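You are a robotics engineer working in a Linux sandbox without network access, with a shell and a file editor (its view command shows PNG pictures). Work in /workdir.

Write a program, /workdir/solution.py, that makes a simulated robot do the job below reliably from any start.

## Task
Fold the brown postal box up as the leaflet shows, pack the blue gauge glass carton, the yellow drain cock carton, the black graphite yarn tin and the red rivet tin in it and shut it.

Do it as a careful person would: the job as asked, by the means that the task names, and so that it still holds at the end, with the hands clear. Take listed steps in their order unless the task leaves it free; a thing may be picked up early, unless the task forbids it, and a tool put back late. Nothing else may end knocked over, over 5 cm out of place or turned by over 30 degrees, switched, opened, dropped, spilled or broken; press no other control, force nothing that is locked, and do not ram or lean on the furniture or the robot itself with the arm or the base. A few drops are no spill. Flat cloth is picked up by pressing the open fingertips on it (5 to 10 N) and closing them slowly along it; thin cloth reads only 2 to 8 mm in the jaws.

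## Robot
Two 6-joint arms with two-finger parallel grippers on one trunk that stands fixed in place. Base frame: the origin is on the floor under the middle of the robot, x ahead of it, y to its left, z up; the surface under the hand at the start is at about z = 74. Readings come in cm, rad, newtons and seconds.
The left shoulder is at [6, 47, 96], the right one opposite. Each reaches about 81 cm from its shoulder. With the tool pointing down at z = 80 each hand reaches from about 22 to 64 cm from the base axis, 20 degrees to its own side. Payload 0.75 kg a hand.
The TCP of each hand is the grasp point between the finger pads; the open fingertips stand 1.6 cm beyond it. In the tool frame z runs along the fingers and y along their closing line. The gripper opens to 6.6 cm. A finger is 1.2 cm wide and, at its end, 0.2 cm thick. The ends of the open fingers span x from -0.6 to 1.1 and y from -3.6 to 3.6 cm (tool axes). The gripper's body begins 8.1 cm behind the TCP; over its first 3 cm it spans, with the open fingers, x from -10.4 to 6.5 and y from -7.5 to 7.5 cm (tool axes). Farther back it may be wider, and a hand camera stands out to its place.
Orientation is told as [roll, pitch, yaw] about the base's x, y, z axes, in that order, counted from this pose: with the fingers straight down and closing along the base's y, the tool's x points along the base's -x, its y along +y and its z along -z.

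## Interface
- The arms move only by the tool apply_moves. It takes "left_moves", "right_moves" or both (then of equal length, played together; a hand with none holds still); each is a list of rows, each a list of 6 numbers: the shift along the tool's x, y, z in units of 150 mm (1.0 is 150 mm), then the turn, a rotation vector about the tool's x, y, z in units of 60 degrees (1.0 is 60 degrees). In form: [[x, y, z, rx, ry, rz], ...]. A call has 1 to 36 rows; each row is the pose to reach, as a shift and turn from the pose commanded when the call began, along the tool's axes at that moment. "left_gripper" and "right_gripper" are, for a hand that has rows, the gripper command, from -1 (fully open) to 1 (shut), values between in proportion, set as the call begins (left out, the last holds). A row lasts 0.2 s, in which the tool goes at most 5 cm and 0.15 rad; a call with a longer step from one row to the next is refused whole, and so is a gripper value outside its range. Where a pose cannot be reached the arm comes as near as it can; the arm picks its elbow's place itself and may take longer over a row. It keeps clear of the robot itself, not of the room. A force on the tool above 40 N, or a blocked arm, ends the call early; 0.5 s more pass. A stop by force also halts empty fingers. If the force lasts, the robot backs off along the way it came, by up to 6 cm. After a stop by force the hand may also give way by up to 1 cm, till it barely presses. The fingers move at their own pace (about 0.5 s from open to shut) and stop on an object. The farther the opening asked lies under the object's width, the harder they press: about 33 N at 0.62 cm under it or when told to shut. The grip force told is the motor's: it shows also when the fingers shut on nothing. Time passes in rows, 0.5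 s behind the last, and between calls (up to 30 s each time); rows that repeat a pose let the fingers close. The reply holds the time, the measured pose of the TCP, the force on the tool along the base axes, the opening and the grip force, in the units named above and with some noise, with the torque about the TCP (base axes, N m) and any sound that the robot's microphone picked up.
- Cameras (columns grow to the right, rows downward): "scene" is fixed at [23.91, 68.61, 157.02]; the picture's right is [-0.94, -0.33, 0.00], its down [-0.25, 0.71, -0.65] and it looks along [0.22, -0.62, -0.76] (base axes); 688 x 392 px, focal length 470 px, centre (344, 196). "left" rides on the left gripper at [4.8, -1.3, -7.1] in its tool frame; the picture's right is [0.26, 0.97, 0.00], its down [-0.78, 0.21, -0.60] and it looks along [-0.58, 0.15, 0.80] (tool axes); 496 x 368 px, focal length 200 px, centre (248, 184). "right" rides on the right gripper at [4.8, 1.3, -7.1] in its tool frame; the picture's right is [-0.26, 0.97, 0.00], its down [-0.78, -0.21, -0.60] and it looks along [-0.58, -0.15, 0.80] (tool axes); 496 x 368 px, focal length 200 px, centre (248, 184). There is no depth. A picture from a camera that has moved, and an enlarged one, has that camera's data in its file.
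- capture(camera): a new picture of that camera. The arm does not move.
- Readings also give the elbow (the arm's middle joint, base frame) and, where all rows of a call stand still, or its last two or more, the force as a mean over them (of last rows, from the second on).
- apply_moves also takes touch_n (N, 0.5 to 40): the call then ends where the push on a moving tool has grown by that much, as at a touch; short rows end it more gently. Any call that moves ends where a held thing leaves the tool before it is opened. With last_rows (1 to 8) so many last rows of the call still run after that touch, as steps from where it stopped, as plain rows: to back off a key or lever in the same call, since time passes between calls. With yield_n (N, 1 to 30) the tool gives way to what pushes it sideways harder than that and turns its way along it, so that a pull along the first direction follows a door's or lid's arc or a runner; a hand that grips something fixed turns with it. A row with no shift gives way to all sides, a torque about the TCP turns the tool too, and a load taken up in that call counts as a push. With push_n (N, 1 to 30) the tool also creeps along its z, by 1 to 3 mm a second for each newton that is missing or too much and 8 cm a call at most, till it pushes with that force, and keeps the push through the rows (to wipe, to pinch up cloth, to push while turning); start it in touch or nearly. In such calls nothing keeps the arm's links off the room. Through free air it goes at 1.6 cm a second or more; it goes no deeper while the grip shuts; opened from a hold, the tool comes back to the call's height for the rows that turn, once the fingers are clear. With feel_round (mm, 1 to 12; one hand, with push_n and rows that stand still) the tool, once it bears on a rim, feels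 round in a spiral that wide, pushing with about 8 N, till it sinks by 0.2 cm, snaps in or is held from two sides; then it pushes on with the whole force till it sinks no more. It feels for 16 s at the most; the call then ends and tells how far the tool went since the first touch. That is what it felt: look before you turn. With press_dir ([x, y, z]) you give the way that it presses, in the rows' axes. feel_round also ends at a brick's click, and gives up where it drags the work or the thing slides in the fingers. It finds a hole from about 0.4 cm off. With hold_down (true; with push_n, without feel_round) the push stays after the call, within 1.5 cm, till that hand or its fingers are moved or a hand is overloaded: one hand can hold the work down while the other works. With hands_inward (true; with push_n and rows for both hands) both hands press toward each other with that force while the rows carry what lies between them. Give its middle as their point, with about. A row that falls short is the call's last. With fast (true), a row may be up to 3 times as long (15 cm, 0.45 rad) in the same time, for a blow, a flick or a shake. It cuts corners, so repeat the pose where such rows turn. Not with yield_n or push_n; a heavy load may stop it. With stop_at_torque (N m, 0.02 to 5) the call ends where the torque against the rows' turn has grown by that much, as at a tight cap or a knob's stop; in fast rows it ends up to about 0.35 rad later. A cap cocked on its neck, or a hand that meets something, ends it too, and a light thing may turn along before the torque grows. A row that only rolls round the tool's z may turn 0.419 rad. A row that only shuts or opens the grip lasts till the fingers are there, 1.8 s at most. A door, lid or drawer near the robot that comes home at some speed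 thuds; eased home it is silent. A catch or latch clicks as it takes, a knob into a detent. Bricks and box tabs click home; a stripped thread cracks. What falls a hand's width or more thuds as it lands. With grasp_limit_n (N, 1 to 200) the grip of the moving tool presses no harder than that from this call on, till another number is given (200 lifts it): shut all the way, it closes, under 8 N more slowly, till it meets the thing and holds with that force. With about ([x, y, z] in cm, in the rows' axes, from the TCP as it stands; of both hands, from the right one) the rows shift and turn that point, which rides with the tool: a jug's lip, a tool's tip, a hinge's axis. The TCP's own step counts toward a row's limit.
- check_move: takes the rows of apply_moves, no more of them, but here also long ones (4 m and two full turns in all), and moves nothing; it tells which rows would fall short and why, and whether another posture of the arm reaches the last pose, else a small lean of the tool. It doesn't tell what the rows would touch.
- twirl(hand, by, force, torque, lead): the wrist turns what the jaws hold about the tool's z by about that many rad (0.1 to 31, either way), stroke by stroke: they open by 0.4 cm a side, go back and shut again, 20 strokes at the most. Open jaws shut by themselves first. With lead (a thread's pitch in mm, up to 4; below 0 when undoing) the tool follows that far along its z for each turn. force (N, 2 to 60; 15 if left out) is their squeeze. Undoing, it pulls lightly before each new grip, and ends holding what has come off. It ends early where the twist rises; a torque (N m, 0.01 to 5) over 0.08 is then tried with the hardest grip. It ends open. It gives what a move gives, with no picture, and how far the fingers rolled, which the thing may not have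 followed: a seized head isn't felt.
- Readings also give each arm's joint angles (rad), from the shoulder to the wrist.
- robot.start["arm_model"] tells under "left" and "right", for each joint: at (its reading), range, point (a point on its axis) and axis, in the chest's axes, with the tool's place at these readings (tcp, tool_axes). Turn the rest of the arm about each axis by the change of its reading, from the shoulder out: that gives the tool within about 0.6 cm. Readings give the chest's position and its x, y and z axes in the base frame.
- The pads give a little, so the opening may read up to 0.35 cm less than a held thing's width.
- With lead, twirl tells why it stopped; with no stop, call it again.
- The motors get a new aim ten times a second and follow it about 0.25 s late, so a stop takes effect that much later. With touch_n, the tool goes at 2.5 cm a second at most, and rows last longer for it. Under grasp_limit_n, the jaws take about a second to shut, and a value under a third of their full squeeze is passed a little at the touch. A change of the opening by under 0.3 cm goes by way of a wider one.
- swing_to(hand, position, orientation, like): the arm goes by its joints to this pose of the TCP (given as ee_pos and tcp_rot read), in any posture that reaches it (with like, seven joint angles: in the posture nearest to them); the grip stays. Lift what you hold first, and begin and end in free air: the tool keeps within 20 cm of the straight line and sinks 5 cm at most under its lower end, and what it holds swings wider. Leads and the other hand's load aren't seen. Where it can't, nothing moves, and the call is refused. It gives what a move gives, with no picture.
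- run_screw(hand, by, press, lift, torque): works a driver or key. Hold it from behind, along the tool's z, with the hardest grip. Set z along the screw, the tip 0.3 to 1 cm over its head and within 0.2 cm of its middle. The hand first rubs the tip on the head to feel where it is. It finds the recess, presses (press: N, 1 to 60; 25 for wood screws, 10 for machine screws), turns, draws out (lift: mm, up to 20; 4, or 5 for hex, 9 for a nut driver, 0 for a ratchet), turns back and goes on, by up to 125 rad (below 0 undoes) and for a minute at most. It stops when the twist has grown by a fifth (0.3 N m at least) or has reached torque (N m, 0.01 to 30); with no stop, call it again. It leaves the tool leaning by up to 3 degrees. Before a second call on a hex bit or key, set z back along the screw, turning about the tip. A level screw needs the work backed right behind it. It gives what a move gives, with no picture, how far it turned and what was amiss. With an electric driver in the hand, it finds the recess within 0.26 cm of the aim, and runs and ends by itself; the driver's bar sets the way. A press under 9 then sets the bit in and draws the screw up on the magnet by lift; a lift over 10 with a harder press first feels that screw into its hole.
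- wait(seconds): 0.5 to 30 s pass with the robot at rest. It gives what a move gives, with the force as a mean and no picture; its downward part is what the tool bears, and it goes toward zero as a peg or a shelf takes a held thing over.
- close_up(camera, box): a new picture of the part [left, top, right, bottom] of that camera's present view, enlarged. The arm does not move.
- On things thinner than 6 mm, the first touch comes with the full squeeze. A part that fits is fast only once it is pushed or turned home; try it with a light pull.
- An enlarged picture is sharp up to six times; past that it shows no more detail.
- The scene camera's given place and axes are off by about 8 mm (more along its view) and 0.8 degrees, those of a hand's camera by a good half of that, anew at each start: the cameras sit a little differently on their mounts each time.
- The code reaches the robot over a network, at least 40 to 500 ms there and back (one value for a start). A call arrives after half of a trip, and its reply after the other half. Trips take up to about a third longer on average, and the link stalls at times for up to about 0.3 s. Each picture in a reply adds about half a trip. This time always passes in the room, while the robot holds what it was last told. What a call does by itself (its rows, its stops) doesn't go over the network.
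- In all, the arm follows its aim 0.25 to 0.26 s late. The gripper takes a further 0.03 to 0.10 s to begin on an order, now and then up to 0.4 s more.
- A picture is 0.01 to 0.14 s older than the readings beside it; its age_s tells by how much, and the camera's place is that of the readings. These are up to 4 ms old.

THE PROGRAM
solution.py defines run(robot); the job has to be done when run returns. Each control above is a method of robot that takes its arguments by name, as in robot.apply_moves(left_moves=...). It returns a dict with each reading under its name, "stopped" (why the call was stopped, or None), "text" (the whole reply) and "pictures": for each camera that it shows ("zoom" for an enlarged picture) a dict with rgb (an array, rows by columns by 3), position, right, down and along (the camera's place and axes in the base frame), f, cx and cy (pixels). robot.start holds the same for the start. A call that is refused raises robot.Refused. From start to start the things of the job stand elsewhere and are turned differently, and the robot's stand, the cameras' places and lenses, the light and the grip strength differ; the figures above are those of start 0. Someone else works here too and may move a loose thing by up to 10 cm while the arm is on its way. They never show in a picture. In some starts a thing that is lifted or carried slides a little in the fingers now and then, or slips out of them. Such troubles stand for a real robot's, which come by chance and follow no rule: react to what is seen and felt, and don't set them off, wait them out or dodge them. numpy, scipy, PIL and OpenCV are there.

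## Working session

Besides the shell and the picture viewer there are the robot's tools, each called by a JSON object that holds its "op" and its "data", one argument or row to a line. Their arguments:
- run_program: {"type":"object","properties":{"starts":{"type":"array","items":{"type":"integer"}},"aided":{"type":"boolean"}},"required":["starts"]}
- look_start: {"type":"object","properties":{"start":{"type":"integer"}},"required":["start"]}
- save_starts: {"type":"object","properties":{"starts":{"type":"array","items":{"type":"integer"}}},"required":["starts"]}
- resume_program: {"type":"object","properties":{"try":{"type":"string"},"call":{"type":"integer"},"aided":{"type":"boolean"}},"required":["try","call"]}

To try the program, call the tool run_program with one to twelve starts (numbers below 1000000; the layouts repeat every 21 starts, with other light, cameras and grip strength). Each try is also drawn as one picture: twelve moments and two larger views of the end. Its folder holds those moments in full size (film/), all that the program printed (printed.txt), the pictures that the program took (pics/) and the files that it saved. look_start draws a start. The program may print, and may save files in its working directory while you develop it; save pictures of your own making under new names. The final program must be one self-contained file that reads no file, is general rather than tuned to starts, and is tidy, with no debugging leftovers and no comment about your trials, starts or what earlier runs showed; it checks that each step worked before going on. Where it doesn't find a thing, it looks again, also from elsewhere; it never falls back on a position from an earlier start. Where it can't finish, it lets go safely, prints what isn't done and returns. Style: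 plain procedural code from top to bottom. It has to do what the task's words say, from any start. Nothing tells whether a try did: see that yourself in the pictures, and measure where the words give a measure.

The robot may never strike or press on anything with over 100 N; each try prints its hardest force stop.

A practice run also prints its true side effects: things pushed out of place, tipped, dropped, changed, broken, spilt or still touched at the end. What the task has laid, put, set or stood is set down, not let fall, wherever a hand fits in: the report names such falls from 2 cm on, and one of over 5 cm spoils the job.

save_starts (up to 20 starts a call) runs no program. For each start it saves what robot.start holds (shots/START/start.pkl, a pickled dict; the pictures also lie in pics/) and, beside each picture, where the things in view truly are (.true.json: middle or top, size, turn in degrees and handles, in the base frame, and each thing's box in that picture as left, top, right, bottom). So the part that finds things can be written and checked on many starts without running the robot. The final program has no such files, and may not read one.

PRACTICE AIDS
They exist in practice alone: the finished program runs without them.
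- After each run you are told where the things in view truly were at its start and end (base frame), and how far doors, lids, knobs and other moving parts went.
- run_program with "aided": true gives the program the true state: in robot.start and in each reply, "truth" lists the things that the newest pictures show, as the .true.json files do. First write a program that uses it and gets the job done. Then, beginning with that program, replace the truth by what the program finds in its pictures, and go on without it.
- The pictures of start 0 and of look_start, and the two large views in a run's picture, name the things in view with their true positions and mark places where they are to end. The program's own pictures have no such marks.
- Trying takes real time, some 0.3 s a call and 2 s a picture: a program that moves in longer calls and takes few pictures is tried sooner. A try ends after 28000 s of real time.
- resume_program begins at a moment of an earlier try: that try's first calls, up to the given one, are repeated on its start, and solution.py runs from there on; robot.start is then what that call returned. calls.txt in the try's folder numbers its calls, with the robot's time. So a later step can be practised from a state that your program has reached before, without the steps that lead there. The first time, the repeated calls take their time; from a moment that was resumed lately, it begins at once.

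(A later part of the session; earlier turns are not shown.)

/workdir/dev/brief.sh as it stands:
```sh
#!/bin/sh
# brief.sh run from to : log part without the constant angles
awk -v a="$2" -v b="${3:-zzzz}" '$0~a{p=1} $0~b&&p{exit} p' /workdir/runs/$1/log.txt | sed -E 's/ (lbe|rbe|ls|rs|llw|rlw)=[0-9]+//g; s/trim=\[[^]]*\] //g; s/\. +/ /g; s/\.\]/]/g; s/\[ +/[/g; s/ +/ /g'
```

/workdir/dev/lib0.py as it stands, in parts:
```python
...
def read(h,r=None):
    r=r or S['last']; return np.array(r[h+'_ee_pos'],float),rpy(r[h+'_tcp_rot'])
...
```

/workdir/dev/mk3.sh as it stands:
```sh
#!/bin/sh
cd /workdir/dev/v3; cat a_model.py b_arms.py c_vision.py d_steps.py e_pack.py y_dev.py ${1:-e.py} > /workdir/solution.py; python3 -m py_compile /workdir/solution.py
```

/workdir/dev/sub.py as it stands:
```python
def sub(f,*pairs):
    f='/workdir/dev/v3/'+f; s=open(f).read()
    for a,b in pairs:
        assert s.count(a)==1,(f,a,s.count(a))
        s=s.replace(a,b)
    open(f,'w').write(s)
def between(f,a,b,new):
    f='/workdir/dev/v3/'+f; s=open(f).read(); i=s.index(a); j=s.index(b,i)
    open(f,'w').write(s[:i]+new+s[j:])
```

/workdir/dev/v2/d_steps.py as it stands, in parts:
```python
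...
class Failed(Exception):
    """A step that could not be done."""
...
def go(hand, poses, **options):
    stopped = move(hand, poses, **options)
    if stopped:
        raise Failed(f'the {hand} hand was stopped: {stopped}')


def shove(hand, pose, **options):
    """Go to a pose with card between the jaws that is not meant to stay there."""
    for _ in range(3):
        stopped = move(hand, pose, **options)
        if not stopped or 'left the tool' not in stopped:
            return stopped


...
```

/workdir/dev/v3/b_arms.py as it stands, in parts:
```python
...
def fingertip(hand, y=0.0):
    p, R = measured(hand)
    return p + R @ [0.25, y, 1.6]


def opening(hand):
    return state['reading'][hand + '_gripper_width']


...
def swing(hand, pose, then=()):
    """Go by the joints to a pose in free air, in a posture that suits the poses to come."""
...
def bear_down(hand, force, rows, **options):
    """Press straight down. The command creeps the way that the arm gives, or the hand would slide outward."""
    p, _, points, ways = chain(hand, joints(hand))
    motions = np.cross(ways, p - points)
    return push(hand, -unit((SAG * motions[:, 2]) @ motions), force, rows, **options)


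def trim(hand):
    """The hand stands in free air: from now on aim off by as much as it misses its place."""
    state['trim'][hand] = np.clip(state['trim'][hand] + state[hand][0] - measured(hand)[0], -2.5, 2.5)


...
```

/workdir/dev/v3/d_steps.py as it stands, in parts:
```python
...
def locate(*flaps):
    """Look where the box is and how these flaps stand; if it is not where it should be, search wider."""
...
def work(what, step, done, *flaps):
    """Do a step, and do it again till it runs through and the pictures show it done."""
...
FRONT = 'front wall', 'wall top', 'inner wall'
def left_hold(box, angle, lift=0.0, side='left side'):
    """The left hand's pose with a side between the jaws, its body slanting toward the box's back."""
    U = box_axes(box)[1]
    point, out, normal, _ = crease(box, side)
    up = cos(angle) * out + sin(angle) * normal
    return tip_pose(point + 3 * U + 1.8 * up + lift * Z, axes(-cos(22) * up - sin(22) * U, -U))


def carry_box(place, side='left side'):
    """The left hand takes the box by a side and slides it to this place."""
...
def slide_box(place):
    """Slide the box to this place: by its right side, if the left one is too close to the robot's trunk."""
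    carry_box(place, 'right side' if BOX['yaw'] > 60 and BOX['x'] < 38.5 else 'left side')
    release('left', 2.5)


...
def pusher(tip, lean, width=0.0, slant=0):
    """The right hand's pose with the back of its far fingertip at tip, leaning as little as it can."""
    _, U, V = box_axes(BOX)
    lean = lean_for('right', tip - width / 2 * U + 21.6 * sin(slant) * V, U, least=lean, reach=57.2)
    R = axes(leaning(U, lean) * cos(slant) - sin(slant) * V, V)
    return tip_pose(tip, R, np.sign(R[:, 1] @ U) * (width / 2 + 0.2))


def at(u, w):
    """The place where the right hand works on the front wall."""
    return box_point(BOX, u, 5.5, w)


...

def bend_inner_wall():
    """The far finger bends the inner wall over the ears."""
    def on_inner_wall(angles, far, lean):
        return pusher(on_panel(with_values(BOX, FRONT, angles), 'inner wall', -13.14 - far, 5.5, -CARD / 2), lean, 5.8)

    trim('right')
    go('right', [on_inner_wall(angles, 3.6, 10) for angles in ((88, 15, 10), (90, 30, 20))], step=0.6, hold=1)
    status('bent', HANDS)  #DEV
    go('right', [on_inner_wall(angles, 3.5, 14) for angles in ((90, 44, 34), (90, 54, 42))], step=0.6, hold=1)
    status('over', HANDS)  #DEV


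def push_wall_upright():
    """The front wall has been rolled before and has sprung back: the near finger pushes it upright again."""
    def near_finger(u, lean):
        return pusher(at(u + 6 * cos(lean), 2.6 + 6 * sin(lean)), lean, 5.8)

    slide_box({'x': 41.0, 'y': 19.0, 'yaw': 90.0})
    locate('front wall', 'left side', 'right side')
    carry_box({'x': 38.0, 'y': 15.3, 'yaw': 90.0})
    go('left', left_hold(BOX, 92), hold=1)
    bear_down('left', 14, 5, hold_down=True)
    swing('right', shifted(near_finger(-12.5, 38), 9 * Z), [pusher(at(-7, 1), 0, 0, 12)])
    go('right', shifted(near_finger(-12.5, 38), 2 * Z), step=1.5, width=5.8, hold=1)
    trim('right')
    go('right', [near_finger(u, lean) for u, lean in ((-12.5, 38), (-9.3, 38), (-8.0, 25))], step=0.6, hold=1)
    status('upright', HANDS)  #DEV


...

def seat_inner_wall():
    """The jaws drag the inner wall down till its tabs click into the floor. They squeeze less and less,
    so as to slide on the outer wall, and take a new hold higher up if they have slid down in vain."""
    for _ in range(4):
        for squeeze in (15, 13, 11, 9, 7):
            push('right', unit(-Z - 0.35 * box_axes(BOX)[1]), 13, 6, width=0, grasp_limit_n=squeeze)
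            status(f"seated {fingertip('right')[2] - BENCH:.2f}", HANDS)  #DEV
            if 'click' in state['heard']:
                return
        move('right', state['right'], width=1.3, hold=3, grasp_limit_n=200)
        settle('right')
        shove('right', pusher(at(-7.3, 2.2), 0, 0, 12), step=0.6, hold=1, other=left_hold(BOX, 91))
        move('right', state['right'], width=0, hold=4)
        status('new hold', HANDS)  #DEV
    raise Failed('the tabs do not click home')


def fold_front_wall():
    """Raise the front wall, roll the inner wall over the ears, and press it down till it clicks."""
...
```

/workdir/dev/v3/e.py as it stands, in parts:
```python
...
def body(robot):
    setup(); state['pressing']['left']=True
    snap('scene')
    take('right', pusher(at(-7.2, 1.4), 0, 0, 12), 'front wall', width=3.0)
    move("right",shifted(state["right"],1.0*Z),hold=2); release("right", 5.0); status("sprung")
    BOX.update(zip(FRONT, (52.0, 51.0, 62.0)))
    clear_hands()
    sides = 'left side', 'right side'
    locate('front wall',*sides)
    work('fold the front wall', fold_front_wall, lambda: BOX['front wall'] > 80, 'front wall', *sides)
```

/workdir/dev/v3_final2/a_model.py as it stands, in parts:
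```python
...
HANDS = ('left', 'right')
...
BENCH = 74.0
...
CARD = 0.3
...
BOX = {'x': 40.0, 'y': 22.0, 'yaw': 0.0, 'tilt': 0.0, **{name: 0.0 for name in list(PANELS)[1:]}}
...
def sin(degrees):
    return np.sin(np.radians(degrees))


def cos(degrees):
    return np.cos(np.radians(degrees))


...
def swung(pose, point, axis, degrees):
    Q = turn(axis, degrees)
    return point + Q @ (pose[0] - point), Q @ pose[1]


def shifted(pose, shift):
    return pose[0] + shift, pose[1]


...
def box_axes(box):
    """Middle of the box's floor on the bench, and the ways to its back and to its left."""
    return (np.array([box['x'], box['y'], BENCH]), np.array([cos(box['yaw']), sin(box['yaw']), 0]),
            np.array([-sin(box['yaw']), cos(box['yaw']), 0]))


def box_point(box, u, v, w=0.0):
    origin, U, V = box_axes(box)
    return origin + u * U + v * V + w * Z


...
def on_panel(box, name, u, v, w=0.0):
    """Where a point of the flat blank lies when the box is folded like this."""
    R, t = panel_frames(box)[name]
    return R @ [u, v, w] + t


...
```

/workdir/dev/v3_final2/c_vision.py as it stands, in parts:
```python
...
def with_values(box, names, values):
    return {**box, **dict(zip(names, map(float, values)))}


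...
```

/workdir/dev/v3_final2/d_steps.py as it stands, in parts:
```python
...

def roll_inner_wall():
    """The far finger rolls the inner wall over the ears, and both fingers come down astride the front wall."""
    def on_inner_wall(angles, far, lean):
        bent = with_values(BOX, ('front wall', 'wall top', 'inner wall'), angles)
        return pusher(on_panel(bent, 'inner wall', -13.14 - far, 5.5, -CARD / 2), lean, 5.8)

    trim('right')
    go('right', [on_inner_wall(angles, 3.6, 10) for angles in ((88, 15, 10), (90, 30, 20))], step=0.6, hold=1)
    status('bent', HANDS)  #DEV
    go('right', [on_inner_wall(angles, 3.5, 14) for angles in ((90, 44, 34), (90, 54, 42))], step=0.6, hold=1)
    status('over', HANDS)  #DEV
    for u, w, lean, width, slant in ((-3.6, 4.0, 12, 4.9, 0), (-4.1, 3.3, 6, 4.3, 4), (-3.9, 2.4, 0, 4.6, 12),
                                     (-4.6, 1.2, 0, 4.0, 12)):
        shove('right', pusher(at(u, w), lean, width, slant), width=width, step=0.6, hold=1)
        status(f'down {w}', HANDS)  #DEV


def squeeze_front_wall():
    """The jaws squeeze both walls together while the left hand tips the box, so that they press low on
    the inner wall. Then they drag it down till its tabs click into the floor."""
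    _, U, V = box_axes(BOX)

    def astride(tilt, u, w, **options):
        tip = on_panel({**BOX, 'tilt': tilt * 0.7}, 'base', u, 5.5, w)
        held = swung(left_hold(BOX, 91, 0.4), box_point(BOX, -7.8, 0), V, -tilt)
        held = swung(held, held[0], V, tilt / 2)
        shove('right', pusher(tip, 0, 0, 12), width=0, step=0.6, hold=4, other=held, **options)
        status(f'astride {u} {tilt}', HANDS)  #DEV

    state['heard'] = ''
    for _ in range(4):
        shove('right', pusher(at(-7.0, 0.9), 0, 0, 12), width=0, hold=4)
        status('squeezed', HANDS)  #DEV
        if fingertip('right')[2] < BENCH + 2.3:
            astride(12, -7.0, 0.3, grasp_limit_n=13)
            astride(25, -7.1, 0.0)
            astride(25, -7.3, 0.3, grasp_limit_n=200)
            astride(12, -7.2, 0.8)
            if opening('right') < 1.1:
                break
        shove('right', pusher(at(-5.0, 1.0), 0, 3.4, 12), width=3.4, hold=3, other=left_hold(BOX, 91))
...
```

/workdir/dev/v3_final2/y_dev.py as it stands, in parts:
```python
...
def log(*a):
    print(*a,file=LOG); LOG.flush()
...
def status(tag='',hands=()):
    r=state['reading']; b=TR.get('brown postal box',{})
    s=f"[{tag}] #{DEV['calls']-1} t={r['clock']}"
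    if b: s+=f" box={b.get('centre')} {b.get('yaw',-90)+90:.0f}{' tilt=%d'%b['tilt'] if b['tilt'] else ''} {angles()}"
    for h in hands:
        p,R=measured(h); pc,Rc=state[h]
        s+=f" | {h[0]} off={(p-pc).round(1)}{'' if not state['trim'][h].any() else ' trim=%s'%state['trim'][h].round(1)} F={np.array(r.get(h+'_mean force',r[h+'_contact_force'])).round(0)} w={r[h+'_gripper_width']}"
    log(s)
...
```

```bash
cd /workdir; sh dev/brief.sh 116_start52 . | cut -c1-190
```

```text
resumed 468.1 468.1
[sprung] #262 t=478.2 box=[37.5, 14.6, 74.1] 90 fw=90 wt=70 iw=108
 seen#49 37.2 14.9 90.8 304/2 err=-0.3,0.3,0.8 fw=90/90/88/88
--- fold the front wall t=494.3
[carried] #279 t=503.0 box=[41.1, 18.6, 74.2] 90 fw=52 wt=51 iw=62 | l off=[-0 -0 -0.1] F=[-11 4 3] w=0.2
 seen#51 40.8 18.9 90.3 262/1 err=-0.4,0.3,0.3 fw=50/51/82/81
[carried] #289 t=517.9 box=[38.3, 15.0, 74.2] 90 lfe=85 fw=51 wt=50 iw=60 | l off=[0.1 -0 0 ] F=[-5 7 8] w=0.19
[upright] #294 t=528.1 box=[38.4, 14.8, 74.1] 90 lfe=89 fw=80 wt=44 iw=56 | l off=[0.1 -0.2 -0 ] F=[-1 4 21] w=0.19 | r off=[0.7 -0.4 -0.1] F=[-11 -22 4] w=5.86
 !! STOP right #295 stopped in row 3 (right hand): the held thing left the tool; the commanded pose is now the measured 
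[down 4.0] #296 t=531.3 box=[38.5, 14.9, 74.7] 90 tilt=3 lfe=89 fw=68 wt=38 iw=66 | l off=[0.1 -0.2 -0.1] F=[-3 4 24] w=0.19 | r off=[0.6 -0.5 -0 ] F=[11 19 -13] w=4.97
[down 3.3] #297 t=532.9 box=[38.5, 14.9, 74.8] 91 tilt=4 lfe=89 fw=69 wt=11 iw=94 bw=2 | l off=[0.1 -0.2 -0.1] F=[-1 4 22] w=0.2 | r off=[0.8 -0.4 0.5] F=[-5 -14 -9] w=4.6
 !! short right [0.91 -0.1 1.64] 1deg goal [32.41 8.68 77.61] #298
[down 2.4] #298 t=534.6 box=[38.6, 15.0, 74.1] 91 lfe=89 fw=76 wt=8 iw=84 | l off=[0.2 -0.2 -0.1] F=[-1 2 22] w=0.18 | r off=[0.9 -0.1 1.6] F=[-5 -14 5] w=4.84
 !! short right [0.95 0.23 2.7 ] 2deg goal [32.41 8.3 76.5 ] #299
[down 1.2] #299 t=535.9 box=[38.6, 15.0, 74.1] 91 lfe=89 fw=76 wt=-5 iw=97 | l off=[0.2 -0.2 -0.1] F=[-0 2 23] w=0.18 | r off=[1 0.2 2.7] F=[-6 -17 13] w=4.63
 !! short right [0.99 0.51 2.68] 3deg goal [32.41 7.9 76.48] #300
[squeezed] #300 t=537.5 box=[38.6, 15.0, 74.1] 91 lfe=89 fw=75 wt=-3 iw=98 | l off=[0.2 -0.2 -0.1] F=[-1 4 25] w=0.18 | r off=[1 0.5 2.7] F=[-1 -4 8] w=4.6
 !! short right [1.01 0.31 2.76] 2deg goal [32.41 8.19 76.34] #301
[reopened] #301 t=539.1 box=[38.6, 15.0, 74.1] 91 lfe=88 fw=75 wt=-3 iw=98 | l off=[0.3 -0.2 -0.1] F=[2 1 21] w=0.18 | r off=[1 0.3 2.8] F=[1 3 14] w=4.6
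 !! short right [1 0.5 2.58] 3deg goal [32.41 7.9 76.48] #302
[squeezed] #302 t=540.8 box=[38.6, 15.0, 74.1] 91 lfe=88 fw=74 wt=-2 iw=98 | l off=[0.2 -0.2 -0.1] F=[1 1 21] w=0.18 | r off=[1 0.5 2.6] F=[-5 -15 6] w=4.6
 !! short right [1.02 0.24 2.7 ] 2deg goal [32.41 8.19 76.34] #303
[reopened] #303 t=542.2 box=[38.6, 15.0, 74.1] 91 lfe=88 fw=74 wt=-2 iw=98 | l off=[0.2 -0.2 -0.1] F=[1 1 20] w=0.18 | r off=[1 0.2 2.7] F=[-1 -2 14] w=4.6
 !! short right [1.02 0.5 2.54] 3deg goal [32.41 7.9 76.48] #304
[squeezed] #304 t=543.9 box=[38.6, 15.0, 74.1] 91 lfe=88 fw=74 wt=-2 iw=98 | l off=[0.2 -0.2 -0.1] F=[1 1 20] w=0.18 | r off=[1 0.5 2.5] F=[3 6 10] w=4.58
 !! short right [1.07 0.25 2.68] 2deg goal [32.41 8.19 76.34] #305
[reopened] #305 t=545.4 box=[38.6, 15.1, 74.1] 91 lfe=88 fw=74 wt=-2 iw=98 | l off=[0.2 -0.2 -0.1] F=[1 2 20] w=0.18 | r off=[1.1 0.3 2.7] F=[1 2 14] w=4.58
 !! short right [1.06 0.5 2.51] 3deg goal [32.41 7.9 76.48] #306
[squeezed] #306 t=547.0 box=[38.6, 15.1, 74.1] 91 lfe=88 fw=74 iw=98 | l off=[0.2 -0.2 -0.1] F=[0 2 20] w=0.18 | r off=[1.1 0.5 2.5] F=[-7 -18 7] w=4.57
 !! short right [1.07 0.23 2.64] 2deg goal [32.41 8.19 76.34] #307
[reopened] #307 t=548.5 box=[38.6, 15.1, 74.1] 91 lfe=88 fw=74 iw=98 | l off=[0.2 -0.2 -0.1] F=[0 2 19] w=0.18 | r off=[1.1 0.2 2.6] F=[-8 -20 14] w=4.57
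FAILED the inner wall does not go down
 !! short right [1.15 0.61 2.95] 3deg goal [32.41 8.19 76 ] #313
[lowered 78.9] #313 t=556.5 box=[38.8, 15.6, 74.2] 91 lfe=85 fw=71 iw=98 | r off=[1.2 0.6 2.9] F=[-1 -6 14] w=4.57
 !! short right [1.16 0.61 2.94] 3deg goal [32.41 8.19 76 ] #314
[lowered 78.9] #314 t=557.3 box=[38.8, 15.6, 74.2] 90 lfe=85 fw=71 iw=98 | r off=[1.2 0.6 2.9] F=[-1 -5 14] w=4.57
 !! short right [1.16 0.61 2.94] 3deg goal [32.41 8.19 76 ] #315
[lowered 78.9] #315 t=558.1 box=[38.8, 15.6, 74.2] 90 lfe=85 fw=71 iw=98 | r off=[1.2 0.6 2.9] F=[-1 -5 14] w=4.57
 !! short right [0.56 0.51 1.62] 2deg goal [32.41 8.19 76 ] #316
 !! short right [0.55 0.51 1.6 ] 2deg goal [32.41 8.19 76 ] #317
 !! short right [0.08 0.21 1.62] 2deg goal [30.75 7.1 91.75] #319
 seen#53 38.4 16.1 90.4 234/7 err=-0.3,0.2,0.4 fw=50/52/76/76
--- fold the front wall t=568.6
[carried] #328 t=577.0 box=[41.3, 18.6, 74.2] 90 fw=51 wt=14 iw=64 | l off=[0.1 0.1 -0.1] F=[-14 4 3] w=0.2
 seen#55 41.0 18.9 90.3 218/19 err=-0.3,0.3,0.3 fw=48/51/76/76
[carried] #338 t=591.9 box=[38.2, 15.0, 74.2] 90 lfe=84 fw=51 wt=14 iw=64 | l off=[-0 -0 0.1] F=[-5 5 7] w=0.19
[upright] #343 t=602.1 box=[38.3, 14.9, 74.1] 90 lfe=89 fw=78 wt=24 iw=63 | l off=[0.1 -0.2 0 ] F=[-2 4 22] w=0.19 | r off=[0.6 -0.5 -0 ] F=[-10 -20 3] w=5.81
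[down 4.0] #344 t=603.9 box=[38.3, 14.9, 74.2] 90 lfe=89 fw=76 wt=12 iw=83 | l off=[0.1 -0.2 0 ] F=[-2 4 20] w=0.19 | r off=[0.7 -0.1 0.4] F=[-2 -5 2] w=5.03
[down 3.3] #345 t=604.9 box=[38.3, 14.9, 74.1] 90 lfe=89 fw=74 iw=98 | l off=[0.1 -0.2 0 ] F=[-2 4 23] w=0.19 | r off=[0.8 -0.2 0.7] F=[5 10 9] w=4.73
 !! short right [1.04 -0.12 1.33] 1deg goal [32.41 8.68 77.61] #346
[down 2.4] #346 t=606.4 box=[38.3, 14.9, 74.1] 90 lfe=89 fw=75 wt=9 iw=91 | l off=[0.1 -0.2 0 ] F=[-2 4 23] w=0.19 | r off=[1 -0.1 1.3] F=[-7 -18 12] w=4.79
 !! short right [1.09 0.19 2.16] 2deg goal [32.41 8.3 76.5 ] #347
[down 1.2] #347 t=608.2 box=[38.3, 14.9, 74.1] 90 lfe=89 fw=74 iw=104 | l off=[0.1 -0.2 0 ] F=[-2 4 22] w=0.19 | r off=[1.1 0.2 2.2] F=[2 3 17] w=4.55
 !! short right [1.1 0.54 2.15] 3deg goal [32.41 7.9 76.48] #348
[squeezed] #348 t=609.8 box=[38.4, 14.9, 74.1] 90 lfe=89 fw=74 iw=104 | l off=[0.1 -0.2 0 ] F=[-3 5 23] w=0.19 | r off=[1.1 0.5 2.2] F=[1 0 13] w=4.52
 !! short right [1.12 0.24 2.23] 2deg goal [32.41 8.19 76.34] #349
[reopened] #349 t=611.3 box=[38.4, 14.9, 74.1] 90 lfe=88 fw=74 iw=105 | l off=[0.1 -0.2 0 ] F=[0 2 20] w=0.19 | r off=[1.1 0.2 2.2] F=[3 4 18] w=4.52
 !! short right [1.12 0.49 2.06] 2deg goal [32.41 7.9 76.48] #350
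[squeezed] #350 t=613.0 box=[38.4, 14.9, 74.1] 90 lfe=88 fw=73 wt=2 iw=105 | l off=[0.1 -0.2 0 ] F=[-0 2 19] w=0.19 | r off=[1.1 0.5 2.1] F=[-2 -9 11] w=4.5
 !! short right [1.1 0.2 2.17] 2deg goal [32.41 8.19 76.34] #351
[reopened] #351 t=614.5 box=[38.4, 14.9, 74.1] 90 lfe=88 fw=73 wt=2 iw=106 | l off=[0.1 -0.2 0 ] F=[0 2 18] w=0.19 | r off=[1.1 0.2 2.2] F=[-5 -13 17] w=4.49
 !! short right [1.11 0.44 1.98] 2deg goal [32.41 7.9 76.48] #352
[squeezed] #352 t=616.1 box=[38.4, 14.9, 74.1] 90 lfe=88 fw=72 wt=3 iw=106 | l off=[0.1 -0.2 0 ] F=[-0 2 19] w=0.19 | r off=[1.1 0.4 2 ] F=[7 13 13] w=4.47
 !! short right [1.11 0.19 1.99] 2deg goal [32.41 8.19 76.34] #353
[reopened] #353 t=617.6 box=[38.4, 14.9, 74.1] 90 lfe=88 fw=72 wt=3 iw=107 | l off=[0.1 -0.2 0 ] F=[-0 2 18] w=0.19 | r off=[1.1 0.2 2 ] F=[-0 -3 16] w=4.42
 !! short right [1.11 0.43 1.81] 2deg goal [32.41 7.9 76.48] #354
[squeezed] #354 t=619.3 box=[38.4, 14.9, 74.1] 90 lfe=88 fw=72 wt=4 iw=108 | l off=[0.1 -0.2 0 ] F=[-0 2 19] w=0.19 | r off=[1.1 0.4 1.8] F=[1 -1 9] w=4.41
 !! short right [1.1 0.15 1.83] 2deg goal [32.41 8.19 76.34] #355
[reopened] #355 t=620.7 box=[38.4, 14.9, 74.1] 90 lfe=88 fw=72 wt=4 iw=108 | l off=[0.1 -0.2 0 ] F=[-1 1 17] w=0.19 | r off=[1.1 0.1 1.8] F=[5 7 13] w=4.42
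FAILED the inner wall does not go down
[lowered 78.0] #361 t=628.9 box=[38.4, 14.9, 74.2] 90 lfe=87 fw=72 wt=6 iw=109 | r off=[0 0 0] F=[7 17 0] w=4.39
[lowered 78.1] #362 t=630.1 box=[38.3, 14.9, 74.2] 90 lfe=87 fw=72 wt=5 iw=109 | r off=[0 0 0] F=[-2 -4 1] w=4.32
[lowered 78.2] #363 t=631.2 box=[38.2, 15.0, 74.3] 90 lfe=87 fw=71 wt=5 iw=109 | r off=[0 0 0] F=[-2 -4 -0] w=4.32
 !! short right [0.6 0.04 1.38] 2deg goal [31.6 7.21 85.89] #366
 seen#57 37.9 15.9 89.9 233/6 err=-0.3,0.2,0.7 fw=50/52/76/76
--- fold the front wall t=641.5
[carried] #376 t=650.3 box=[41.3, 18.7, 74.2] 90 fw=51 wt=14 iw=64 | l off=[0 0.1 -0.2] F=[-14 4 5] w=0.18
 seen#59 41.0 19.0 90.2 215/17 err=-0.3,0.3,0.2 fw=48/51/76/76
[carried] #386 t=665.2 box=[38.1, 15.0, 74.2] 90 lfe=84 fw=51 wt=14 iw=64 | l off=[-0.1 -0 0.1] F=[-5 5 6] w=0.2
[upright] #391 t=675.2 box=[38.3, 14.9, 74.1] 90 lfe=89 fw=78 wt=24 iw=64 | l off=[0 -0.2 0 ] F=[-2 5 20] w=0.2 | r off=[0.8 -0.5 -0.1] F=[-9 -20 4] w=5.83
 !! STOP right #392 stopped in row 3 (right hand): the held thing left the tool; the commanded pose is now the measured 
 !! STOP right #393 stopped in row 1 (right hand): the held thing left the tool; the commanded pose is now the measured 
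[down 4.0] #394 t=679.2 box=[38.3, 14.9, 74.3] 90 tilt=1 lfe=89 fw=76 wt=13 iw=64 | l off=[0 -0.2 0 ] F=[-3 4 23] w=0.2 | r off=[0.7 -0.2 0.3] F=[10 13 -9] w=4.9
 !! STOP right #395 stopped in row 2 (right hand): the held thing left the tool; the commanded pose is now the measured 
[down 3.3] #396 t=683.4 box=[38.4, 15.1, 74.2] 91 lfe=89 fw=73 wt=13 iw=52 | l off=[0.1 -0.2 0 ] F=[-2 4 23] w=0.2 | r off=[0.9 -0.3 0.4] F=[-4 -13 -2] w=4.38
 !! short right [0.98 0.19 1.18] 1deg goal [32.41 8.68 77.61] #397
[down 2.4] #397 t=684.6 box=[38.4, 15.1, 74.1] 91 lfe=89 fw=80 wt=13 iw=52 | l off=[0.1 -0.2 0 ] F=[-3 5 26] w=0.2 | r off=[1 0.2 1.2] F=[-8 -22 4] w=4.62
 !! STOP right #398 stopped in row 3 (right hand): the held thing left the tool; the commanded pose is now the measured 
 !! short right [1.09 0.15 1.49] 2deg goal [32.41 8.3 76.5 ] #399
[down 1.2] #399 t=687.6 box=[38.5, 15.1, 74.1] 91 lfe=89 fw=75 wt=13 iw=53 | l off=[0.1 -0.2 0 ] F=[-2 4 22] w=0.2 | r off=[1.1 0.1 1.5] F=[0 -5 3] w=4.0
 !! short right [1.49 -0.12 1.26] 1deg goal [32.41 7.9 76.48] #400
[squeezed] #400 t=689.6 box=[38.7, 15.5, 74.2] 93 lfe=90 fw=90 wt=-25 iw=29 | l off=[0.3 -0.1 -0 ] F=[-1 4 24] w=0.2 | r off=[1.5 -0.1 1.3] F=[-2 -11 2] w=0.65
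[seated 2.11] #401 t=691.8 box=[38.7, 15.5, 74.1] 93 lfe=90 fw=90 wt=-26 iw=29 | l off=[0.3 -0.1 -0 ] F=[-1 4 22] w=0.2 | r off=[1.5 -0.1 1.2] F=[4 4 14] w=0.68
[seated 2.11] #402 t=693.9 box=[38.7, 15.5, 74.1] 93 lfe=90 fw=90 wt=-26 iw=29 | l off=[0.3 -0.1 -0 ] F=[-1 4 24] w=0.2 | r off=[1.5 -0.1 1.2] F=[1 -3 16] w=0.69
[seated 2.10] #403 t=695.9 box=[38.7, 15.5, 74.1] 93 lfe=90 fw=90 wt=-26 iw=29 | l off=[0.3 -0.1 -0 ] F=[-1 4 24] w=0.2 | r off=[1.5 -0.1 1.2] F=[-1 -5 16] w=0.69
[seated 2.03] #404 t=698.0 box=[38.7, 15.5, 74.1] 93 lfe=90 fw=90 wt=-26 iw=29 | l off=[0.3 -0 -0 ] F=[-1 4 24] w=0.2 | r off=[1.5 -0.1 1.1] F=[-0 -5 15] w=0.76
[seated 1.47] #405 t=700.5 box=[38.7, 15.5, 74.1] 93 lfe=89 fw=79 wt=-21 iw=44 | l off=[0.3 -0 -0 ] F=[-1 4 23] w=0.2 | r off=[1.6 -0.3 0.6] F=[3 3 15] w=1.03
 !! short right [1.52 -0.36 0.24] 2deg goal [32.41 7.9 76.48] #406
 !! STOP right #408 stopped in row 4 (right hand): the held thing left the tool; the commanded pose is now the measured 
 !! STOP left #408 stopped in row 4 (right hand): the held thing left the tool; the commanded pose is now the measured 
[new hold] #410 t=713.4 box=[38.6, 14.9, 74.5] 90 tilt=2 lfe=89 fw=88 wt=-23 iw=32 | l off=[0.4 -0.1 0.3] F=[-1 2 -2] w=0.2 | r off=[0.7 -0.1 0.5] F=[-1 -6 -2] w=0.7
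[seated 2.13] #411 t=715.4 box=[38.7, 15.1, 74.3] 90 tilt=1 lfe=90 fw=90 wt=-24 iw=30 | l off=[0.5 -0 0.3] F=[0 3 -2] w=0.2 | r off=[0.8 -0.1 -0.1] F=[5 10 5] w=0.62
[seated 2.00] #412 t=717.5 box=[38.7, 15.1, 74.3] 90 tilt=1 lfe=90 fw=90 wt=-25 iw=30 | l off=[0.5 -0 0.3] F=[1 3 -1] w=0.2 | r off=[0.9 -0 -0.2] F=[-0 1 15] w=0.6
[seated 1.95] #413 t=719.6 box=[38.7, 15.1, 74.3] 90 tilt=1 lfe=90 fw=90 wt=-25 iw=30 | l off=[0.5 -0 0.3] F=[1 3 -1] w=0.2 | r off=[0.9 -0 -0.2] F=[0 0 16] w=0.61
[seated 1.62] #414 t=721.8 box=[38.7, 15.2, 74.3] 90 tilt=1 lfe=89 fw=87 wt=-24 iw=33 | l off=[0.5 -0 0.3] F=[1 3 -1] w=0.2 | r off=[1 -0 -0.6] F=[0 0 15] w=0.73
[seated 1.44] #415 t=723.9 box=[38.8, 15.2, 74.3] 90 tilt=1 lfe=89 fw=80 wt=-21 iw=44 | l off=[0.5 -0 0.3] F=[1 3 -1] w=0.2 | r off=[1 -0.2 -0.8] F=[-1 -1 15] w=0.91
 !! short right [1.04 -0.55 -1.51] 3deg goal [32.41 7.63 77.79] #416
 !! STOP right #418 stopped in row 4 (right hand): the held thing left the tool; the commanded pose is now the measured 
 !! STOP left #418 stopped in row 4 (right hand): the held thing left the tool; the commanded pose is now the measured 
[new hold] #420 t=731.5 box=[38.4, 14.8, 74.5] 90 tilt=1 lfe=90 fw=90 wt=-24 iw=29 | l off=[0.2 -0.2 0.3] F=[3 -0 0] w=0.2 | r off=[0.4 -0.2 0.1] F=[-2 -8 -0] w=0.57
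[seated 1.87] #421 t=733.7 box=[38.4, 15.0, 74.3] 90 tilt=1 lfe=90 fw=90 wt=-24 iw=30 | l off=[0.2 -0.1 0.2] F=[2 1 0] w=0.2 | r off=[0.5 -0.1 -0.3] F=[3 6 7] w=0.64
[seated 1.77] #422 t=735.7 box=[38.5, 15.1, 74.3] 90 tilt=1 lfe=90 fw=90 wt=-25 iw=30 | l off=[0.2 -0.1 0.3] F=[2 1 1] w=0.2 | r off=[0.5 -0.1 -0.4] F=[-0 1 15] w=0.64
[seated 1.72] #423 t=737.9 box=[38.5, 15.1, 74.3] 90 tilt=1 lfe=90 fw=90 wt=-25 iw=30 | l off=[0.3 -0.1 0.2] F=[2 1 1] w=0.2 | r off=[0.5 -0.1 -0.5] F=[-1 -3 15] w=0.65
[seated 1.64] #424 t=740.0 box=[38.5, 15.1, 74.3] 90 tilt=1 lfe=90 fw=88 wt=-25 iw=32 | l off=[0.3 -0 0.2] F=[2 2 1] w=0.2 | r off=[0.6 -0.1 -0.6] F=[1 1 16] w=0.68
[seated 1.47] #425 t=742.0 box=[38.5, 15.2, 74.3] 90 tilt=1 lfe=89 fw=81 wt=-22 iw=43 | l off=[0.3 -0 0.2] F=[2 2 1] w=0.2 | r off=[0.6 -0.2 -0.7] F=[-1 -1 16] w=0.91
 !! STOP right #428 stopped in row 4 (right hand): the held thing left the tool; the commanded pose is now the measured 
 !! STOP left #428 stopped in row 4 (right hand): the held thing left the tool; the commanded pose is now the measured 
[new hold] #430 t=754.2 box=[38.6, 14.9, 74.9] 90 tilt=2 lfe=90 fw=90 wt=-25 iw=30 | l off=[0.4 -0.1 0.4] F=[-2 3 2] w=0.2 | r off=[0.4 -0.1 0.7] F=[0 -2 -10] w=0.68
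[seated 2.11] #431 t=756.3 box=[38.7, 15.2, 74.4] 90 tilt=2 lfe=90 fw=90 wt=-24 iw=30 | l off=[0.4 -0 0.4] F=[-0 3 1] w=0.2 | r off=[0.5 -0 -0.1] F=[8 17 -0] w=0.63
[seated 2.09] #432 t=758.4 box=[38.7, 15.2, 74.4] 90 tilt=2 lfe=90 fw=90 wt=-25 iw=29 | l off=[0.5 0 0.4] F=[-0 3 2] w=0.2 | r off=[0.6 -0 -0.1] F=[1 4 15] w=0.62
[seated 2.02] #433 t=760.4 box=[38.7, 15.3, 74.4] 90 tilt=2 lfe=90 fw=90 wt=-25 iw=29 | l off=[0.5 0 0.4] F=[0 3 2] w=0.2 | r off=[0.6 0 -0.2] F=[0 2 16] w=0.66
[seated 1.84] #434 t=762.5 box=[38.7, 15.3, 74.4] 91 tilt=2 lfe=90 fw=89 wt=-25 iw=30 | l off=[0.5 0 0.4] F=[0 3 2] w=0.2 | r off=[0.7 0 -0.4] F=[1 2 14] w=0.71
[seated 1.48] #435 t=764.5 box=[38.8, 15.3, 74.4] 91 tilt=2 lfe=89 fw=80 wt=-18 iw=41 | l off=[0.5 0.1 0.4] F=[0 3 2] w=0.2 | r off=[0.8 -0.1 -0.7] F=[-1 -2 15] w=0.91
 !! short right [0.8 -0.44 -1.61] 4deg goal [32.41 7.63 77.79] #436
 !! STOP right #438 stopped in row 3 (right hand): the held thing left the tool; the commanded pose is now the measured 
 !! STOP left #438 stopped in row 3 (right hand): the held thing left the tool; the commanded pose is now the measured 
 !! STOP right #439 stopped in row 4 (right hand): the held thing left the tool; the commanded pose is now the measured 
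 !! STOP left #439 stopped in row 4 (right hand): the held thing left the tool; the commanded pose is now the measured 
[new hold] #441 t=773.0 box=[38.5, 14.9, 74.7] 90 tilt=2 lfe=90 fw=90 wt=-26 iw=28 | l off=[0.2 -0.1 0.3] F=[3 -0 1] w=0.2 | r off=[0.2 -0.1 0.4] F=[-8 -20 0] w=0.66
FAILED the tabs do not click home
 seen#61 37.6 17.2 88.1 215/16 err=-0.4,0.3,0.2 fw=46/51/75/73
--- fold the front wall t=788.7
[carried] #458 t=797.7 box=[41.2, 18.9, 74.2] 89 rfe=84 fw=51 wt=-5 iw=46 | l off=[-0.1 0.1 -0.1] F=[-14 4 3] w=0.21
 seen#63 40.8 19.3 89.6 227/66 err=-0.4,0.4,0.4 fw=42/51/75/76
[carried] #468 t=812.6 box=[38.1, 14.6, 74.2] 89 lfe=83 fw=50 wt=-5 iw=46 | l off=[-0.1 -0.1 0 ] F=[-4 4 5] w=0.2
[upright] #473 t=822.7 box=[38.3, 14.7, 74.1] 90 lfe=89 rfe=88 fw=86 wt=-5 iw=46 | l off=[0 -0.2 -0.1] F=[-0 4 21] w=0.2 | r off=[0.7 -0.3 -0 ] F=[-9 -19 4] w=5.86
[down 4.0] #474 t=823.9 box=[38.3, 14.7, 74.1] 90 lfe=89 rfe=85 fw=74 wt=-6 iw=48 | l off=[0.1 -0.2 -0.1] F=[1 3 20] w=0.2 | r off=[0.8 -0.3 -0.1] F=[-10 -21 2] w=4.94
[down 3.3] #475 t=825.1 box=[38.3, 14.7, 74.1] 90 lfe=89 rfe=85 fw=76 wt=-5 iw=48 | l off=[0.1 -0.2 -0.1] F=[-2 6 23] w=0.2 | r off=[0.8 -0.3 0 ] F=[-4 -12 3] w=4.29
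[down 2.4] #476 t=826.3 box=[38.3, 14.7, 74.1] 90 lfe=89 rfe=84 fw=74 wt=-2 iw=48 | l off=[0.1 -0.2 -0.1] F=[-2 4 23] w=0.2 | r off=[0.7 -0.1 0 ] F=[-8 -21 3] w=4.61
[down 1.2] #477 t=827.6 box=[38.3, 14.7, 74.1] 90 lfe=89 rfe=84 fw=72 wt=-2 iw=48 | l off=[0.1 -0.2 -0.1] F=[-2 4 22] w=0.2 | r off=[0.6 -0 0.2] F=[0 -2 4] w=4.05
[squeezed] #478 t=829.2 box=[38.5, 15.1, 74.1] 91 lfe=89 rfe=88 fw=85 wt=-38 iw=56 | l off=[0.2 -0.1 -0.1] F=[-1 5 23] w=0.2 | r off=[1.1 -0.4 0.4] F=[3 2 9] w=0.71
[seated 1.34] #479 t=831.3 box=[38.6, 15.1, 74.2] 91 lfe=89 rfe=88 fw=84 wt=-37 iw=56 | l off=[0.2 -0 -0.1] F=[-1 5 23] w=0.2 | r off=[1.2 -0.4 0.5] F=[4 3 15] w=0.76
[seated 1.33] #480 t=833.3 box=[38.6, 15.1, 74.2] 91 lfe=89 rfe=87 fw=83 wt=-35 iw=56 | l off=[0.2 -0 -0.1] F=[-1 5 23] w=0.2 | r off=[1.2 -0.4 0.5] F=[0 -4 17] w=0.82
[seated 1.33] #481 t=835.4 box=[38.6, 15.1, 74.2] 92 lfe=89 rfe=87 fw=83 wt=-35 iw=56 | l off=[0.2 -0 -0.1] F=[-2 5 23] w=0.2 | r off=[1.2 -0.4 0.5] F=[-2 -10 16] w=0.82
[seated 1.33] #482 t=837.4 box=[38.6, 15.1, 74.1] 92 lfe=89 rfe=87 fw=83 wt=-35 iw=56 | l off=[0.2 -0 -0.1] F=[-2 5 23] w=0.2 | r off=[1.2 -0.4 0.5] F=[-2 -10 16] w=0.82
[seated 1.32] #483 t=839.5 box=[38.6, 15.2, 74.1] 92 lfe=89 rfe=87 fw=82 wt=-34 iw=55 | l off=[0.2 -0 -0.1] F=[-2 5 22] w=0.2 | r off=[1.2 -0.4 0.4] F=[-1 -6 16] w=0.9
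 !! STOP right #486 stopped in row 5 (right hand): the held thing left the tool; the commanded pose is now the measured 
 !! STOP left #486 stopped in row 5 (right hand): the held thing left the tool; the commanded pose is now the measured 
[new hold] #488 t=852.6 box=[38.5, 14.9, 74.8] 90 tilt=2 lfe=90 rfe=90 fw=90 wt=-24 iw=30 | l off=[0.3 -0.1 0.2] F=[-0 3 -3] w=0.2 | r off=[0.4 -0.2 0.1] F=[8 16 -7] w=0.64
[seated 1.88] #489 t=854.6 box=[38.6, 15.1, 74.3] 91 tilt=2 lfe=90 rfe=90 fw=90 wt=-24 iw=29 | l off=[0.4 0 0.2] F=[1 3 -3] w=0.2 | r off=[0.6 -0.2 -0.3] F=[7 15 1] w=0.64
[seated 1.77] #490 t=856.7 box=[38.6, 15.2, 74.4] 91 tilt=2 lfe=90 rfe=90 fw=90 wt=-25 iw=29 | l off=[0.4 0.1 0.2] F=[1 3 -2] w=0.2 | r off=[0.7 -0.1 -0.4] F=[0 -0 14] w=0.65
[seated 1.68] #491 t=858.8 box=[38.7, 15.2, 74.4] 91 tilt=2 lfe=90 rfe=90 fw=90 wt=-25 iw=29 | l off=[0.4 0.1 0.2] F=[1 3 -2] w=0.2 | r off=[0.7 -0.1 -0.5] F=[1 2 16] w=0.67
[seated 1.67] #492 t=860.8 box=[38.7, 15.2, 74.4] 91 tilt=2 lfe=90 rfe=90 fw=90 wt=-25 iw=30 | l off=[0.4 0.1 0.2] F=[1 4 -2] w=0.2 | r off=[0.7 -0.1 -0.5] F=[1 1 16] w=0.72
[seated 1.53] #493 t=862.9 box=[38.7, 15.2, 74.4] 91 tilt=2 lfe=89 rfe=87 fw=82 wt=-22 iw=42 | l off=[0.4 0.1 0.2] F=[1 4 -1] w=0.2 | r off=[0.8 -0.2 -0.7] F=[-2 -4 16] w=0.88
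 !! short right [0.71 -0.32 -1.35] 4deg goal [32.41 7.63 77.79] #494
 !! STOP right #495 stopped (right hand): the held thing left the tool; the commanded pose is now the measured one
[new hold] #497 t=874.3 box=[38.5, 14.8, 74.3] 89 tilt=1 lfe=90 rfe=89 fw=90 wt=-23 iw=31 | l off=[0.3 0 0.2] F=[1 -1 -1] w=0.2 | r off=[0.2 -0.2 -0 ] F=[-3 -10 2] w=0.61
[seated 1.95] #498 t=876.4 box=[38.6, 15.0, 74.4] 89 tilt=2 lfe=90 rfe=90 fw=90 wt=-24 iw=30 | l off=[0.4 0.1 0.2] F=[1 -0 -0] w=0.2 | r off=[0.3 -0.1 -0.2] F=[2 5 12] w=0.61
[seated 1.93] #499 t=878.4 box=[38.6, 15.0, 74.4] 90 tilt=2 lfe=90 rfe=90 fw=90 wt=-24 iw=30 | l off=[0.4 0.1 0.2] F=[2 0 1] w=0.2 | r off=[0.3 -0.1 -0.3] F=[1 2 16] w=0.61
[seated 1.92] #500 t=880.5 box=[38.6, 15.0, 74.4] 90 tilt=2 lfe=90 rfe=90 fw=90 wt=-24 iw=30 | l off=[0.4 0.2 0.2] F=[2 0 1] w=0.2 | r off=[0.3 -0.1 -0.3] F=[-1 -1 16] w=0.61
[seated 1.91] #501 t=882.6 box=[38.6, 15.1, 74.4] 90 tilt=2 lfe=90 rfe=90 fw=90 wt=-24 iw=30 | l off=[0.4 0.2 0.2] F=[2 0 1] w=0.2 | r off=[0.3 -0.1 -0.3] F=[-1 -1 16] w=0.61
[seated 1.89] #502 t=884.7 box=[38.6, 15.1, 74.4] 90 tilt=2 lfe=90 rfe=90 fw=90 wt=-24 iw=30 | l off=[0.4 0.2 0.2] F=[1 1 1] w=0.2 | r off=[0.3 -0 -0.3] F=[1 3 16] w=0.61
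[new hold] #506 t=895.5 box=[38.6, 15.0, 74.3] 90 tilt=1 lfe=89 rfe=88 fw=86 wt=-16 iw=33 | l off=[0.3 0.1 0.2] F=[0 0 -0] w=0.2 | r off=[0.1 -0.1 -0.4] F=[-2 -6 2] w=0.7
[seated 1.75] #507 t=897.5 box=[38.6, 15.0, 74.4] 90 tilt=2 lfe=90 rfe=90 fw=90 wt=-23 iw=30 | l off=[0.4 0.2 0.2] F=[0 1 0] w=0.2 | r off=[0.1 -0.1 -0.4] F=[2 5 13] w=0.6
[seated 1.69] #508 t=899.6 box=[38.6, 15.1, 74.4] 90 tilt=2 lfe=90 rfe=90 fw=90 wt=-23 iw=30 | l off=[0.4 0.2 0.2] F=[0 1 0] w=0.2 | r off=[0.2 -0 -0.5] F=[0 1 16] w=0.61
[seated 1.67] #509 t=901.6 box=[38.6, 15.1, 74.4] 90 tilt=2 lfe=90 rfe=90 fw=90 wt=-23 iw=30 | l off=[0.4 0.2 0.2] F=[0 1 1] w=0.2 | r off=[0.2 -0 -0.5] F=[0 2 16] w=0.61
[seated 1.55] #510 t=903.7 box=[38.6, 15.1, 74.4] 90 tilt=2 lfe=89 rfe=88 fw=87 wt=-22 iw=34 | l off=[0.4 0.2 0.2] F=[0 1 0] w=0.2 | r off=[0.3 -0 -0.6] F=[1 2 16] w=0.67
[seated 1.44] #511 t=905.8 box=[38.6, 15.1, 74.4] 90 tilt=2 lfe=89 rfe=87 fw=83 wt=-20 iw=40 | l off=[0.4 0.2 0.2] F=[0 1 1] w=0.2 | r off=[0.3 -0.1 -0.7] F=[1 2 16] w=0.8
 !! STOP right #514 stopped in row 4 (right hand): the held thing left the tool; the commanded pose is now the measured 
 !! STOP left #514 stopped in row 4 (right hand): the held thing left the tool; the commanded pose is now the measured 
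 !! STOP right #515 stopped in row 1 (right hand): the held thing left the tool; the commanded pose is now the measured 
 !! STOP left #515 stopped in row 1 (right hand): the held thing left the tool; the commanded pose is now the measured 
[new hold] #517 t=915.6 box=[38.8, 14.9, 74.8] 90 tilt=2 lfe=90 rfe=90 fw=90 wt=-25 iw=28 | l off=[0.5 -0 0.3] F=[0 3 2] w=0.2 | r off=[0.5 -0.1 0.4] F=[-1 -4 -3] w=0.65
FAILED the tabs do not click home
 seen#65 37.9 17.3 87.7 227/22 err=-0.5,0.4,0.3 fw=46/51/75/73
end 931.6 real=508
```

```bash
cd /workdir; python3 - <<'EOF'
exec(open('/workdir/dev/sub.py').read())
between('d_steps.py','def bend_inner_wall():','def seat_inner_wall():','''def roll_inner_wall():
    """The far finger rolls the inner wall over the ears, and both fingers come down astride the front wall."""
    def on_inner_wall(angles, far, lean):
        return pusher(on_panel(with_values(BOX, FRONT, angles), 'inner wall', -13.14 - far, 5.5, -CARD / 2), lean, 5.8)

    trim('right')
    go('right', [on_inner_wall(angles, 3.6, 10) for angles in ((88, 15, 10), (90, 30, 20))], step=0.6, hold=1)
    status('bent', HANDS)  #DEV
    go('right', [on_inner_wall(angles, 3.5, 14) for angles in ((90, 44, 34), (90, 54, 42))], step=0.6, hold=1)
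    status('over', HANDS)  #DEV
    for u, w, lean, width, slant in ((-3.6, 4.0, 12, 4.9, 0), (-4.1, 3.3, 6, 4.3, 4), (-3.9, 2.4, 0, 4.6, 12),
                                     (-4.6, 1.2, 0, 4.0, 12)):
        shove('right', pusher(at(u, w), lean, width, slant), width=width, step=0.6, hold=1)
        status(f'down {w}', HANDS)  #DEV


def roll_again():
    """The front wall has been rolled before and has sprung back. The near finger pushes it upright
    and keeps it so, while the far one comes down on the inner wall."""
    def near_finger(u, lean, width=4.8, slant=0):
        return pusher(at(u + (width + 0.2) * cos(lean), 2.4 + (width + 0.2) * sin(lean)), lean, width, slant)

    slide_box({'x': 41.0, 'y': 19.0, 'yaw': 90.0})
    locate('front wall', 'left side', 'right side')
    carry_box({'x': 38.0, 'y': 15.3, 'yaw': 90.0})
    go('left', left_hold(BOX, 92), hold=1)
    bear_down('left', 14, 5, hold_down=True)
    swing('right', shifted(near_finger(-12.5, 45), 9 * Z), [pusher(at(-7, 1), 0, 0, 12)])
    go('right', shifted(near_finger(-12.5, 45), 2 * Z), step=1.5, width=4.8, hold=1)
    trim('right')
    go('right', [near_finger(-12.5, 45), near_finger(-7.1, 45)], step=0.6, hold=2)
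    status('upright', HANDS)  #DEV
    for lean, width, slant in ((30, 4.5, 0), (17, 4.0, 5), (4, 3.6, 10)):
        shove('right', near_finger(-7.0, lean, width, slant), width=width, step=0.6, angle=0.07, hold=1)
        status(f'down {lean}', HANDS)  #DEV


def squeeze_front_wall():
    """The jaws squeeze both walls together while the left hand tips the box, so that they press low on
    the inner wall."""
    V = box_axes(BOX)[2]

    def astride(tilt, u, w, **options):
        tip = on_panel({**BOX, 'tilt': tilt * 0.7}, 'base', u, 5.5, w)
        held = swung(left_hold(BOX, 91, 0.4), box_point(BOX, -7.8, 0), V, -tilt)
        held = swung(held, held[0], V, tilt / 2)
        shove('right', pusher(tip, 0, 0, 12), width=0, step=0.6, hold=4, other=held, **options)
        status(f'astride {u} {tilt}', HANDS)  #DEV

    for _ in range(4):
        shove('right', pusher(at(-7.0, 0.9), 0, 0, 12), width=0, hold=4)
        status('squeezed', HANDS)  #DEV
        if fingertip('right')[2] < BENCH + 2.3 and opening('right') > 1.1:
            astride(12, -7.0, 0.3, grasp_limit_n=13)
            astride(25, -7.1, 0.0)
            astride(25, -7.3, 0.3, grasp_limit_n=200)
            astride(12, -7.2, 0.8)
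        if 0.7 < opening('right') <= 1.1:
            return
        shove('right', pusher(at(-5.0, 1.0), 0, 3.4, 12), width=3.4, hold=3, other=left_hold(BOX, 91))
        status('reopened', HANDS)  #DEV
    raise Failed('the inner wall does not go down')


''')
sub('d_steps.py',("        bend_inner_wall()\n","        roll_inner_wall()\n"),("        push_wall_upright()\n","        roll_again()\n"))
s=open('/workdir/dev/v3/e.py').read()
s=s.replace("    work('fold the front wall', fold_front_wall, lambda: BOX['front wall'] > 80, 'front wall', *sides)\n","    try: fold_front_wall()\n    except Failed as e: log('FAILED',e)\n    status('end')\n")
open('/workdir/dev/v3/e.py','w').write(s)
EOF
sh dev/mk3.sh
```

```text
(no output)
```

{"op": "resume_program", "data": {
  "try": "110_start52",
  "call": 254,
  "aided": true
}}

```text
start 52: the program ran to its end; ended at 572 s after 65 calls; force stops 0; side effects: none; picture: runs/117_start52/film.png
truly, at the start (base frame, cm): brown postal box middle [42.6, 28.2, 74.1], turned -63.0 degrees; blue gauge glass carton middle [43.2, -1.3, 76.0], turned -82.0 degrees; brown postal box inside top [42.8, 28.2, 74.3], turned -63.0 degrees; yellow drain cock carton middle [31.6, -2.5, 76.0], turned -82.0 degrees; black graphite yarn tin middle [44.5, -10.4, 75.9], turned -82.0 degrees; red rivet tin middle [32.9, -11.6, 75.9], turned -82.0 degrees; order board middle [37.6, -5.9, 74.5], turned -82.0 degrees; brown postal box front wall middle [33.6, 23.6, 74.1], turned to -0.0 degrees (shut 90.0, open 0.0); brown postal box wall top middle [31.2, 22.3, 74.1], turned to -0.0 degrees (shut 90.0, open 0.0); brown postal box right front ear middle [39.2, 12.3, 74.1], turned to -0.0 degrees (shut 90.0, open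 0.0); brown postal box inner wall middle [28.8, 21.1, 74.1], turned to -0.0 degrees (shut 90.0, open 0.0); brown postal box right side middle [48.3, 17.0, 74.1], turned to 0.0 degrees (shut 90.0, open 0.0); brown postal box left front ear middle [27.8, 34.7, 74.1], turned to -0.0 degrees (shut 90.0, open 0.0); brown postal box left side middle [36.9, 39.4, 74.1], turned to 0.0 degrees (shut 90.0, open 0.0); brown postal box back wall middle [51.6, 32.7, 74.1], turned to -0.0 degrees (shut 90.0, open 0.0); brown postal box right back ear middle [57.2, 21.5, 74.1], turned to 0.0 degrees (shut 90.0, open 0.0)
truly, at the end (base frame, cm): brown postal box middle [38.2, 14.4, 74.1], turned -2.0 degrees; blue gauge glass carton middle [43.2, -1.3, 76.0], turned -82.0 degrees; brown postal box inside top [38.2, 14.6, 74.3], turned -2.0 degrees; yellow drain cock carton middle [31.6, -2.5, 76.0], turned -82.0 degrees; black graphite yarn tin middle [44.5, -10.4, 75.9], turned -82.0 degrees; red rivet tin middle [32.9, -11.6, 75.9], turned -82.0 degrees; brown postal box left back ear middle [30.9, 21.9, 76.6], turned to 91.2 degrees (shut 90.0, open 0.0); brown postal box left side middle [28.0, 14.7, 76.6], turned to 89.2 degrees (shut 90.0, open 0.0); brown postal box back wall middle [38.5, 24.5, 74.2], turned to 0.1 degrees (shut 90.0, open 0.0); brown postal box left lid wing middle [27.2, 34.6, 74.2], turned to 1.0 degrees (shut 90.0, open 0.0); brown postal box left front ear middle [30.7, 7.3, 76.6], turned to 89.6 degrees (shut 90.0, open 0.0); brown postal box wall top middle [38.0, 7.0, 79.0], turned to 78.6 degrees (shut 90.0, open 0.0); brown postal box inner wall middle [38.0, 7.4, 76.7], turned to 100.4 degrees (shut 90.0, open 0.0); brown postal box lid middle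 [38.8, 34.0, 74.2], turned to -0.1 degrees (shut 90.0, open 0.0); brown postal box front wall middle [38.0, 6.7, 76.6], turned to 89.5 degrees (shut 90.0, open 0.0); brown postal box right back ear middle [45.9, 21.5, 76.6], turned to 89.6 degrees (shut 90.0, open 0.0)
truly, parts that move: brown postal box front wall turns from 90 (shut) to 0 (open) degrees: -0 at the start, -0 to 90.9 on the way, 89.5 at the end; brown postal box wall top turns from 90 (shut) to 0 (open) degrees: -0 at the start, -0 to 80.4 on the way, 78.6 at the end; brown postal box right front ear turns from 90 (shut) to 0 (open) degrees: -0 at the start, -0 to -0 on the way, -0 at the end; brown postal box inner wall turns from 90 (shut) to 0 (open) degrees: -0 at the start, -0 to 113.2 on the way, 100.4 at the end; brown postal box right side turns from 90 (shut) to 0 (open) degrees: 0 at the start, 0 to 91.6 on the way, 88.7 at the end; brown postal box left front ear turns from 90 (shut) to 0 (open) degrees: -0 at the start, -0 to 100.2 on the way, 89.6 at the end; brown postal box left side turns from 90 (shut) to 0 (open) degrees: 0 at the start, 0 to 91.1 on the way, 89.2 at the end; brown postal box back wall turns from 90 (shut) to 0 (open) degrees: -0 at the start, -0.1 to 1.3 on the way, 0.1 at the end
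```

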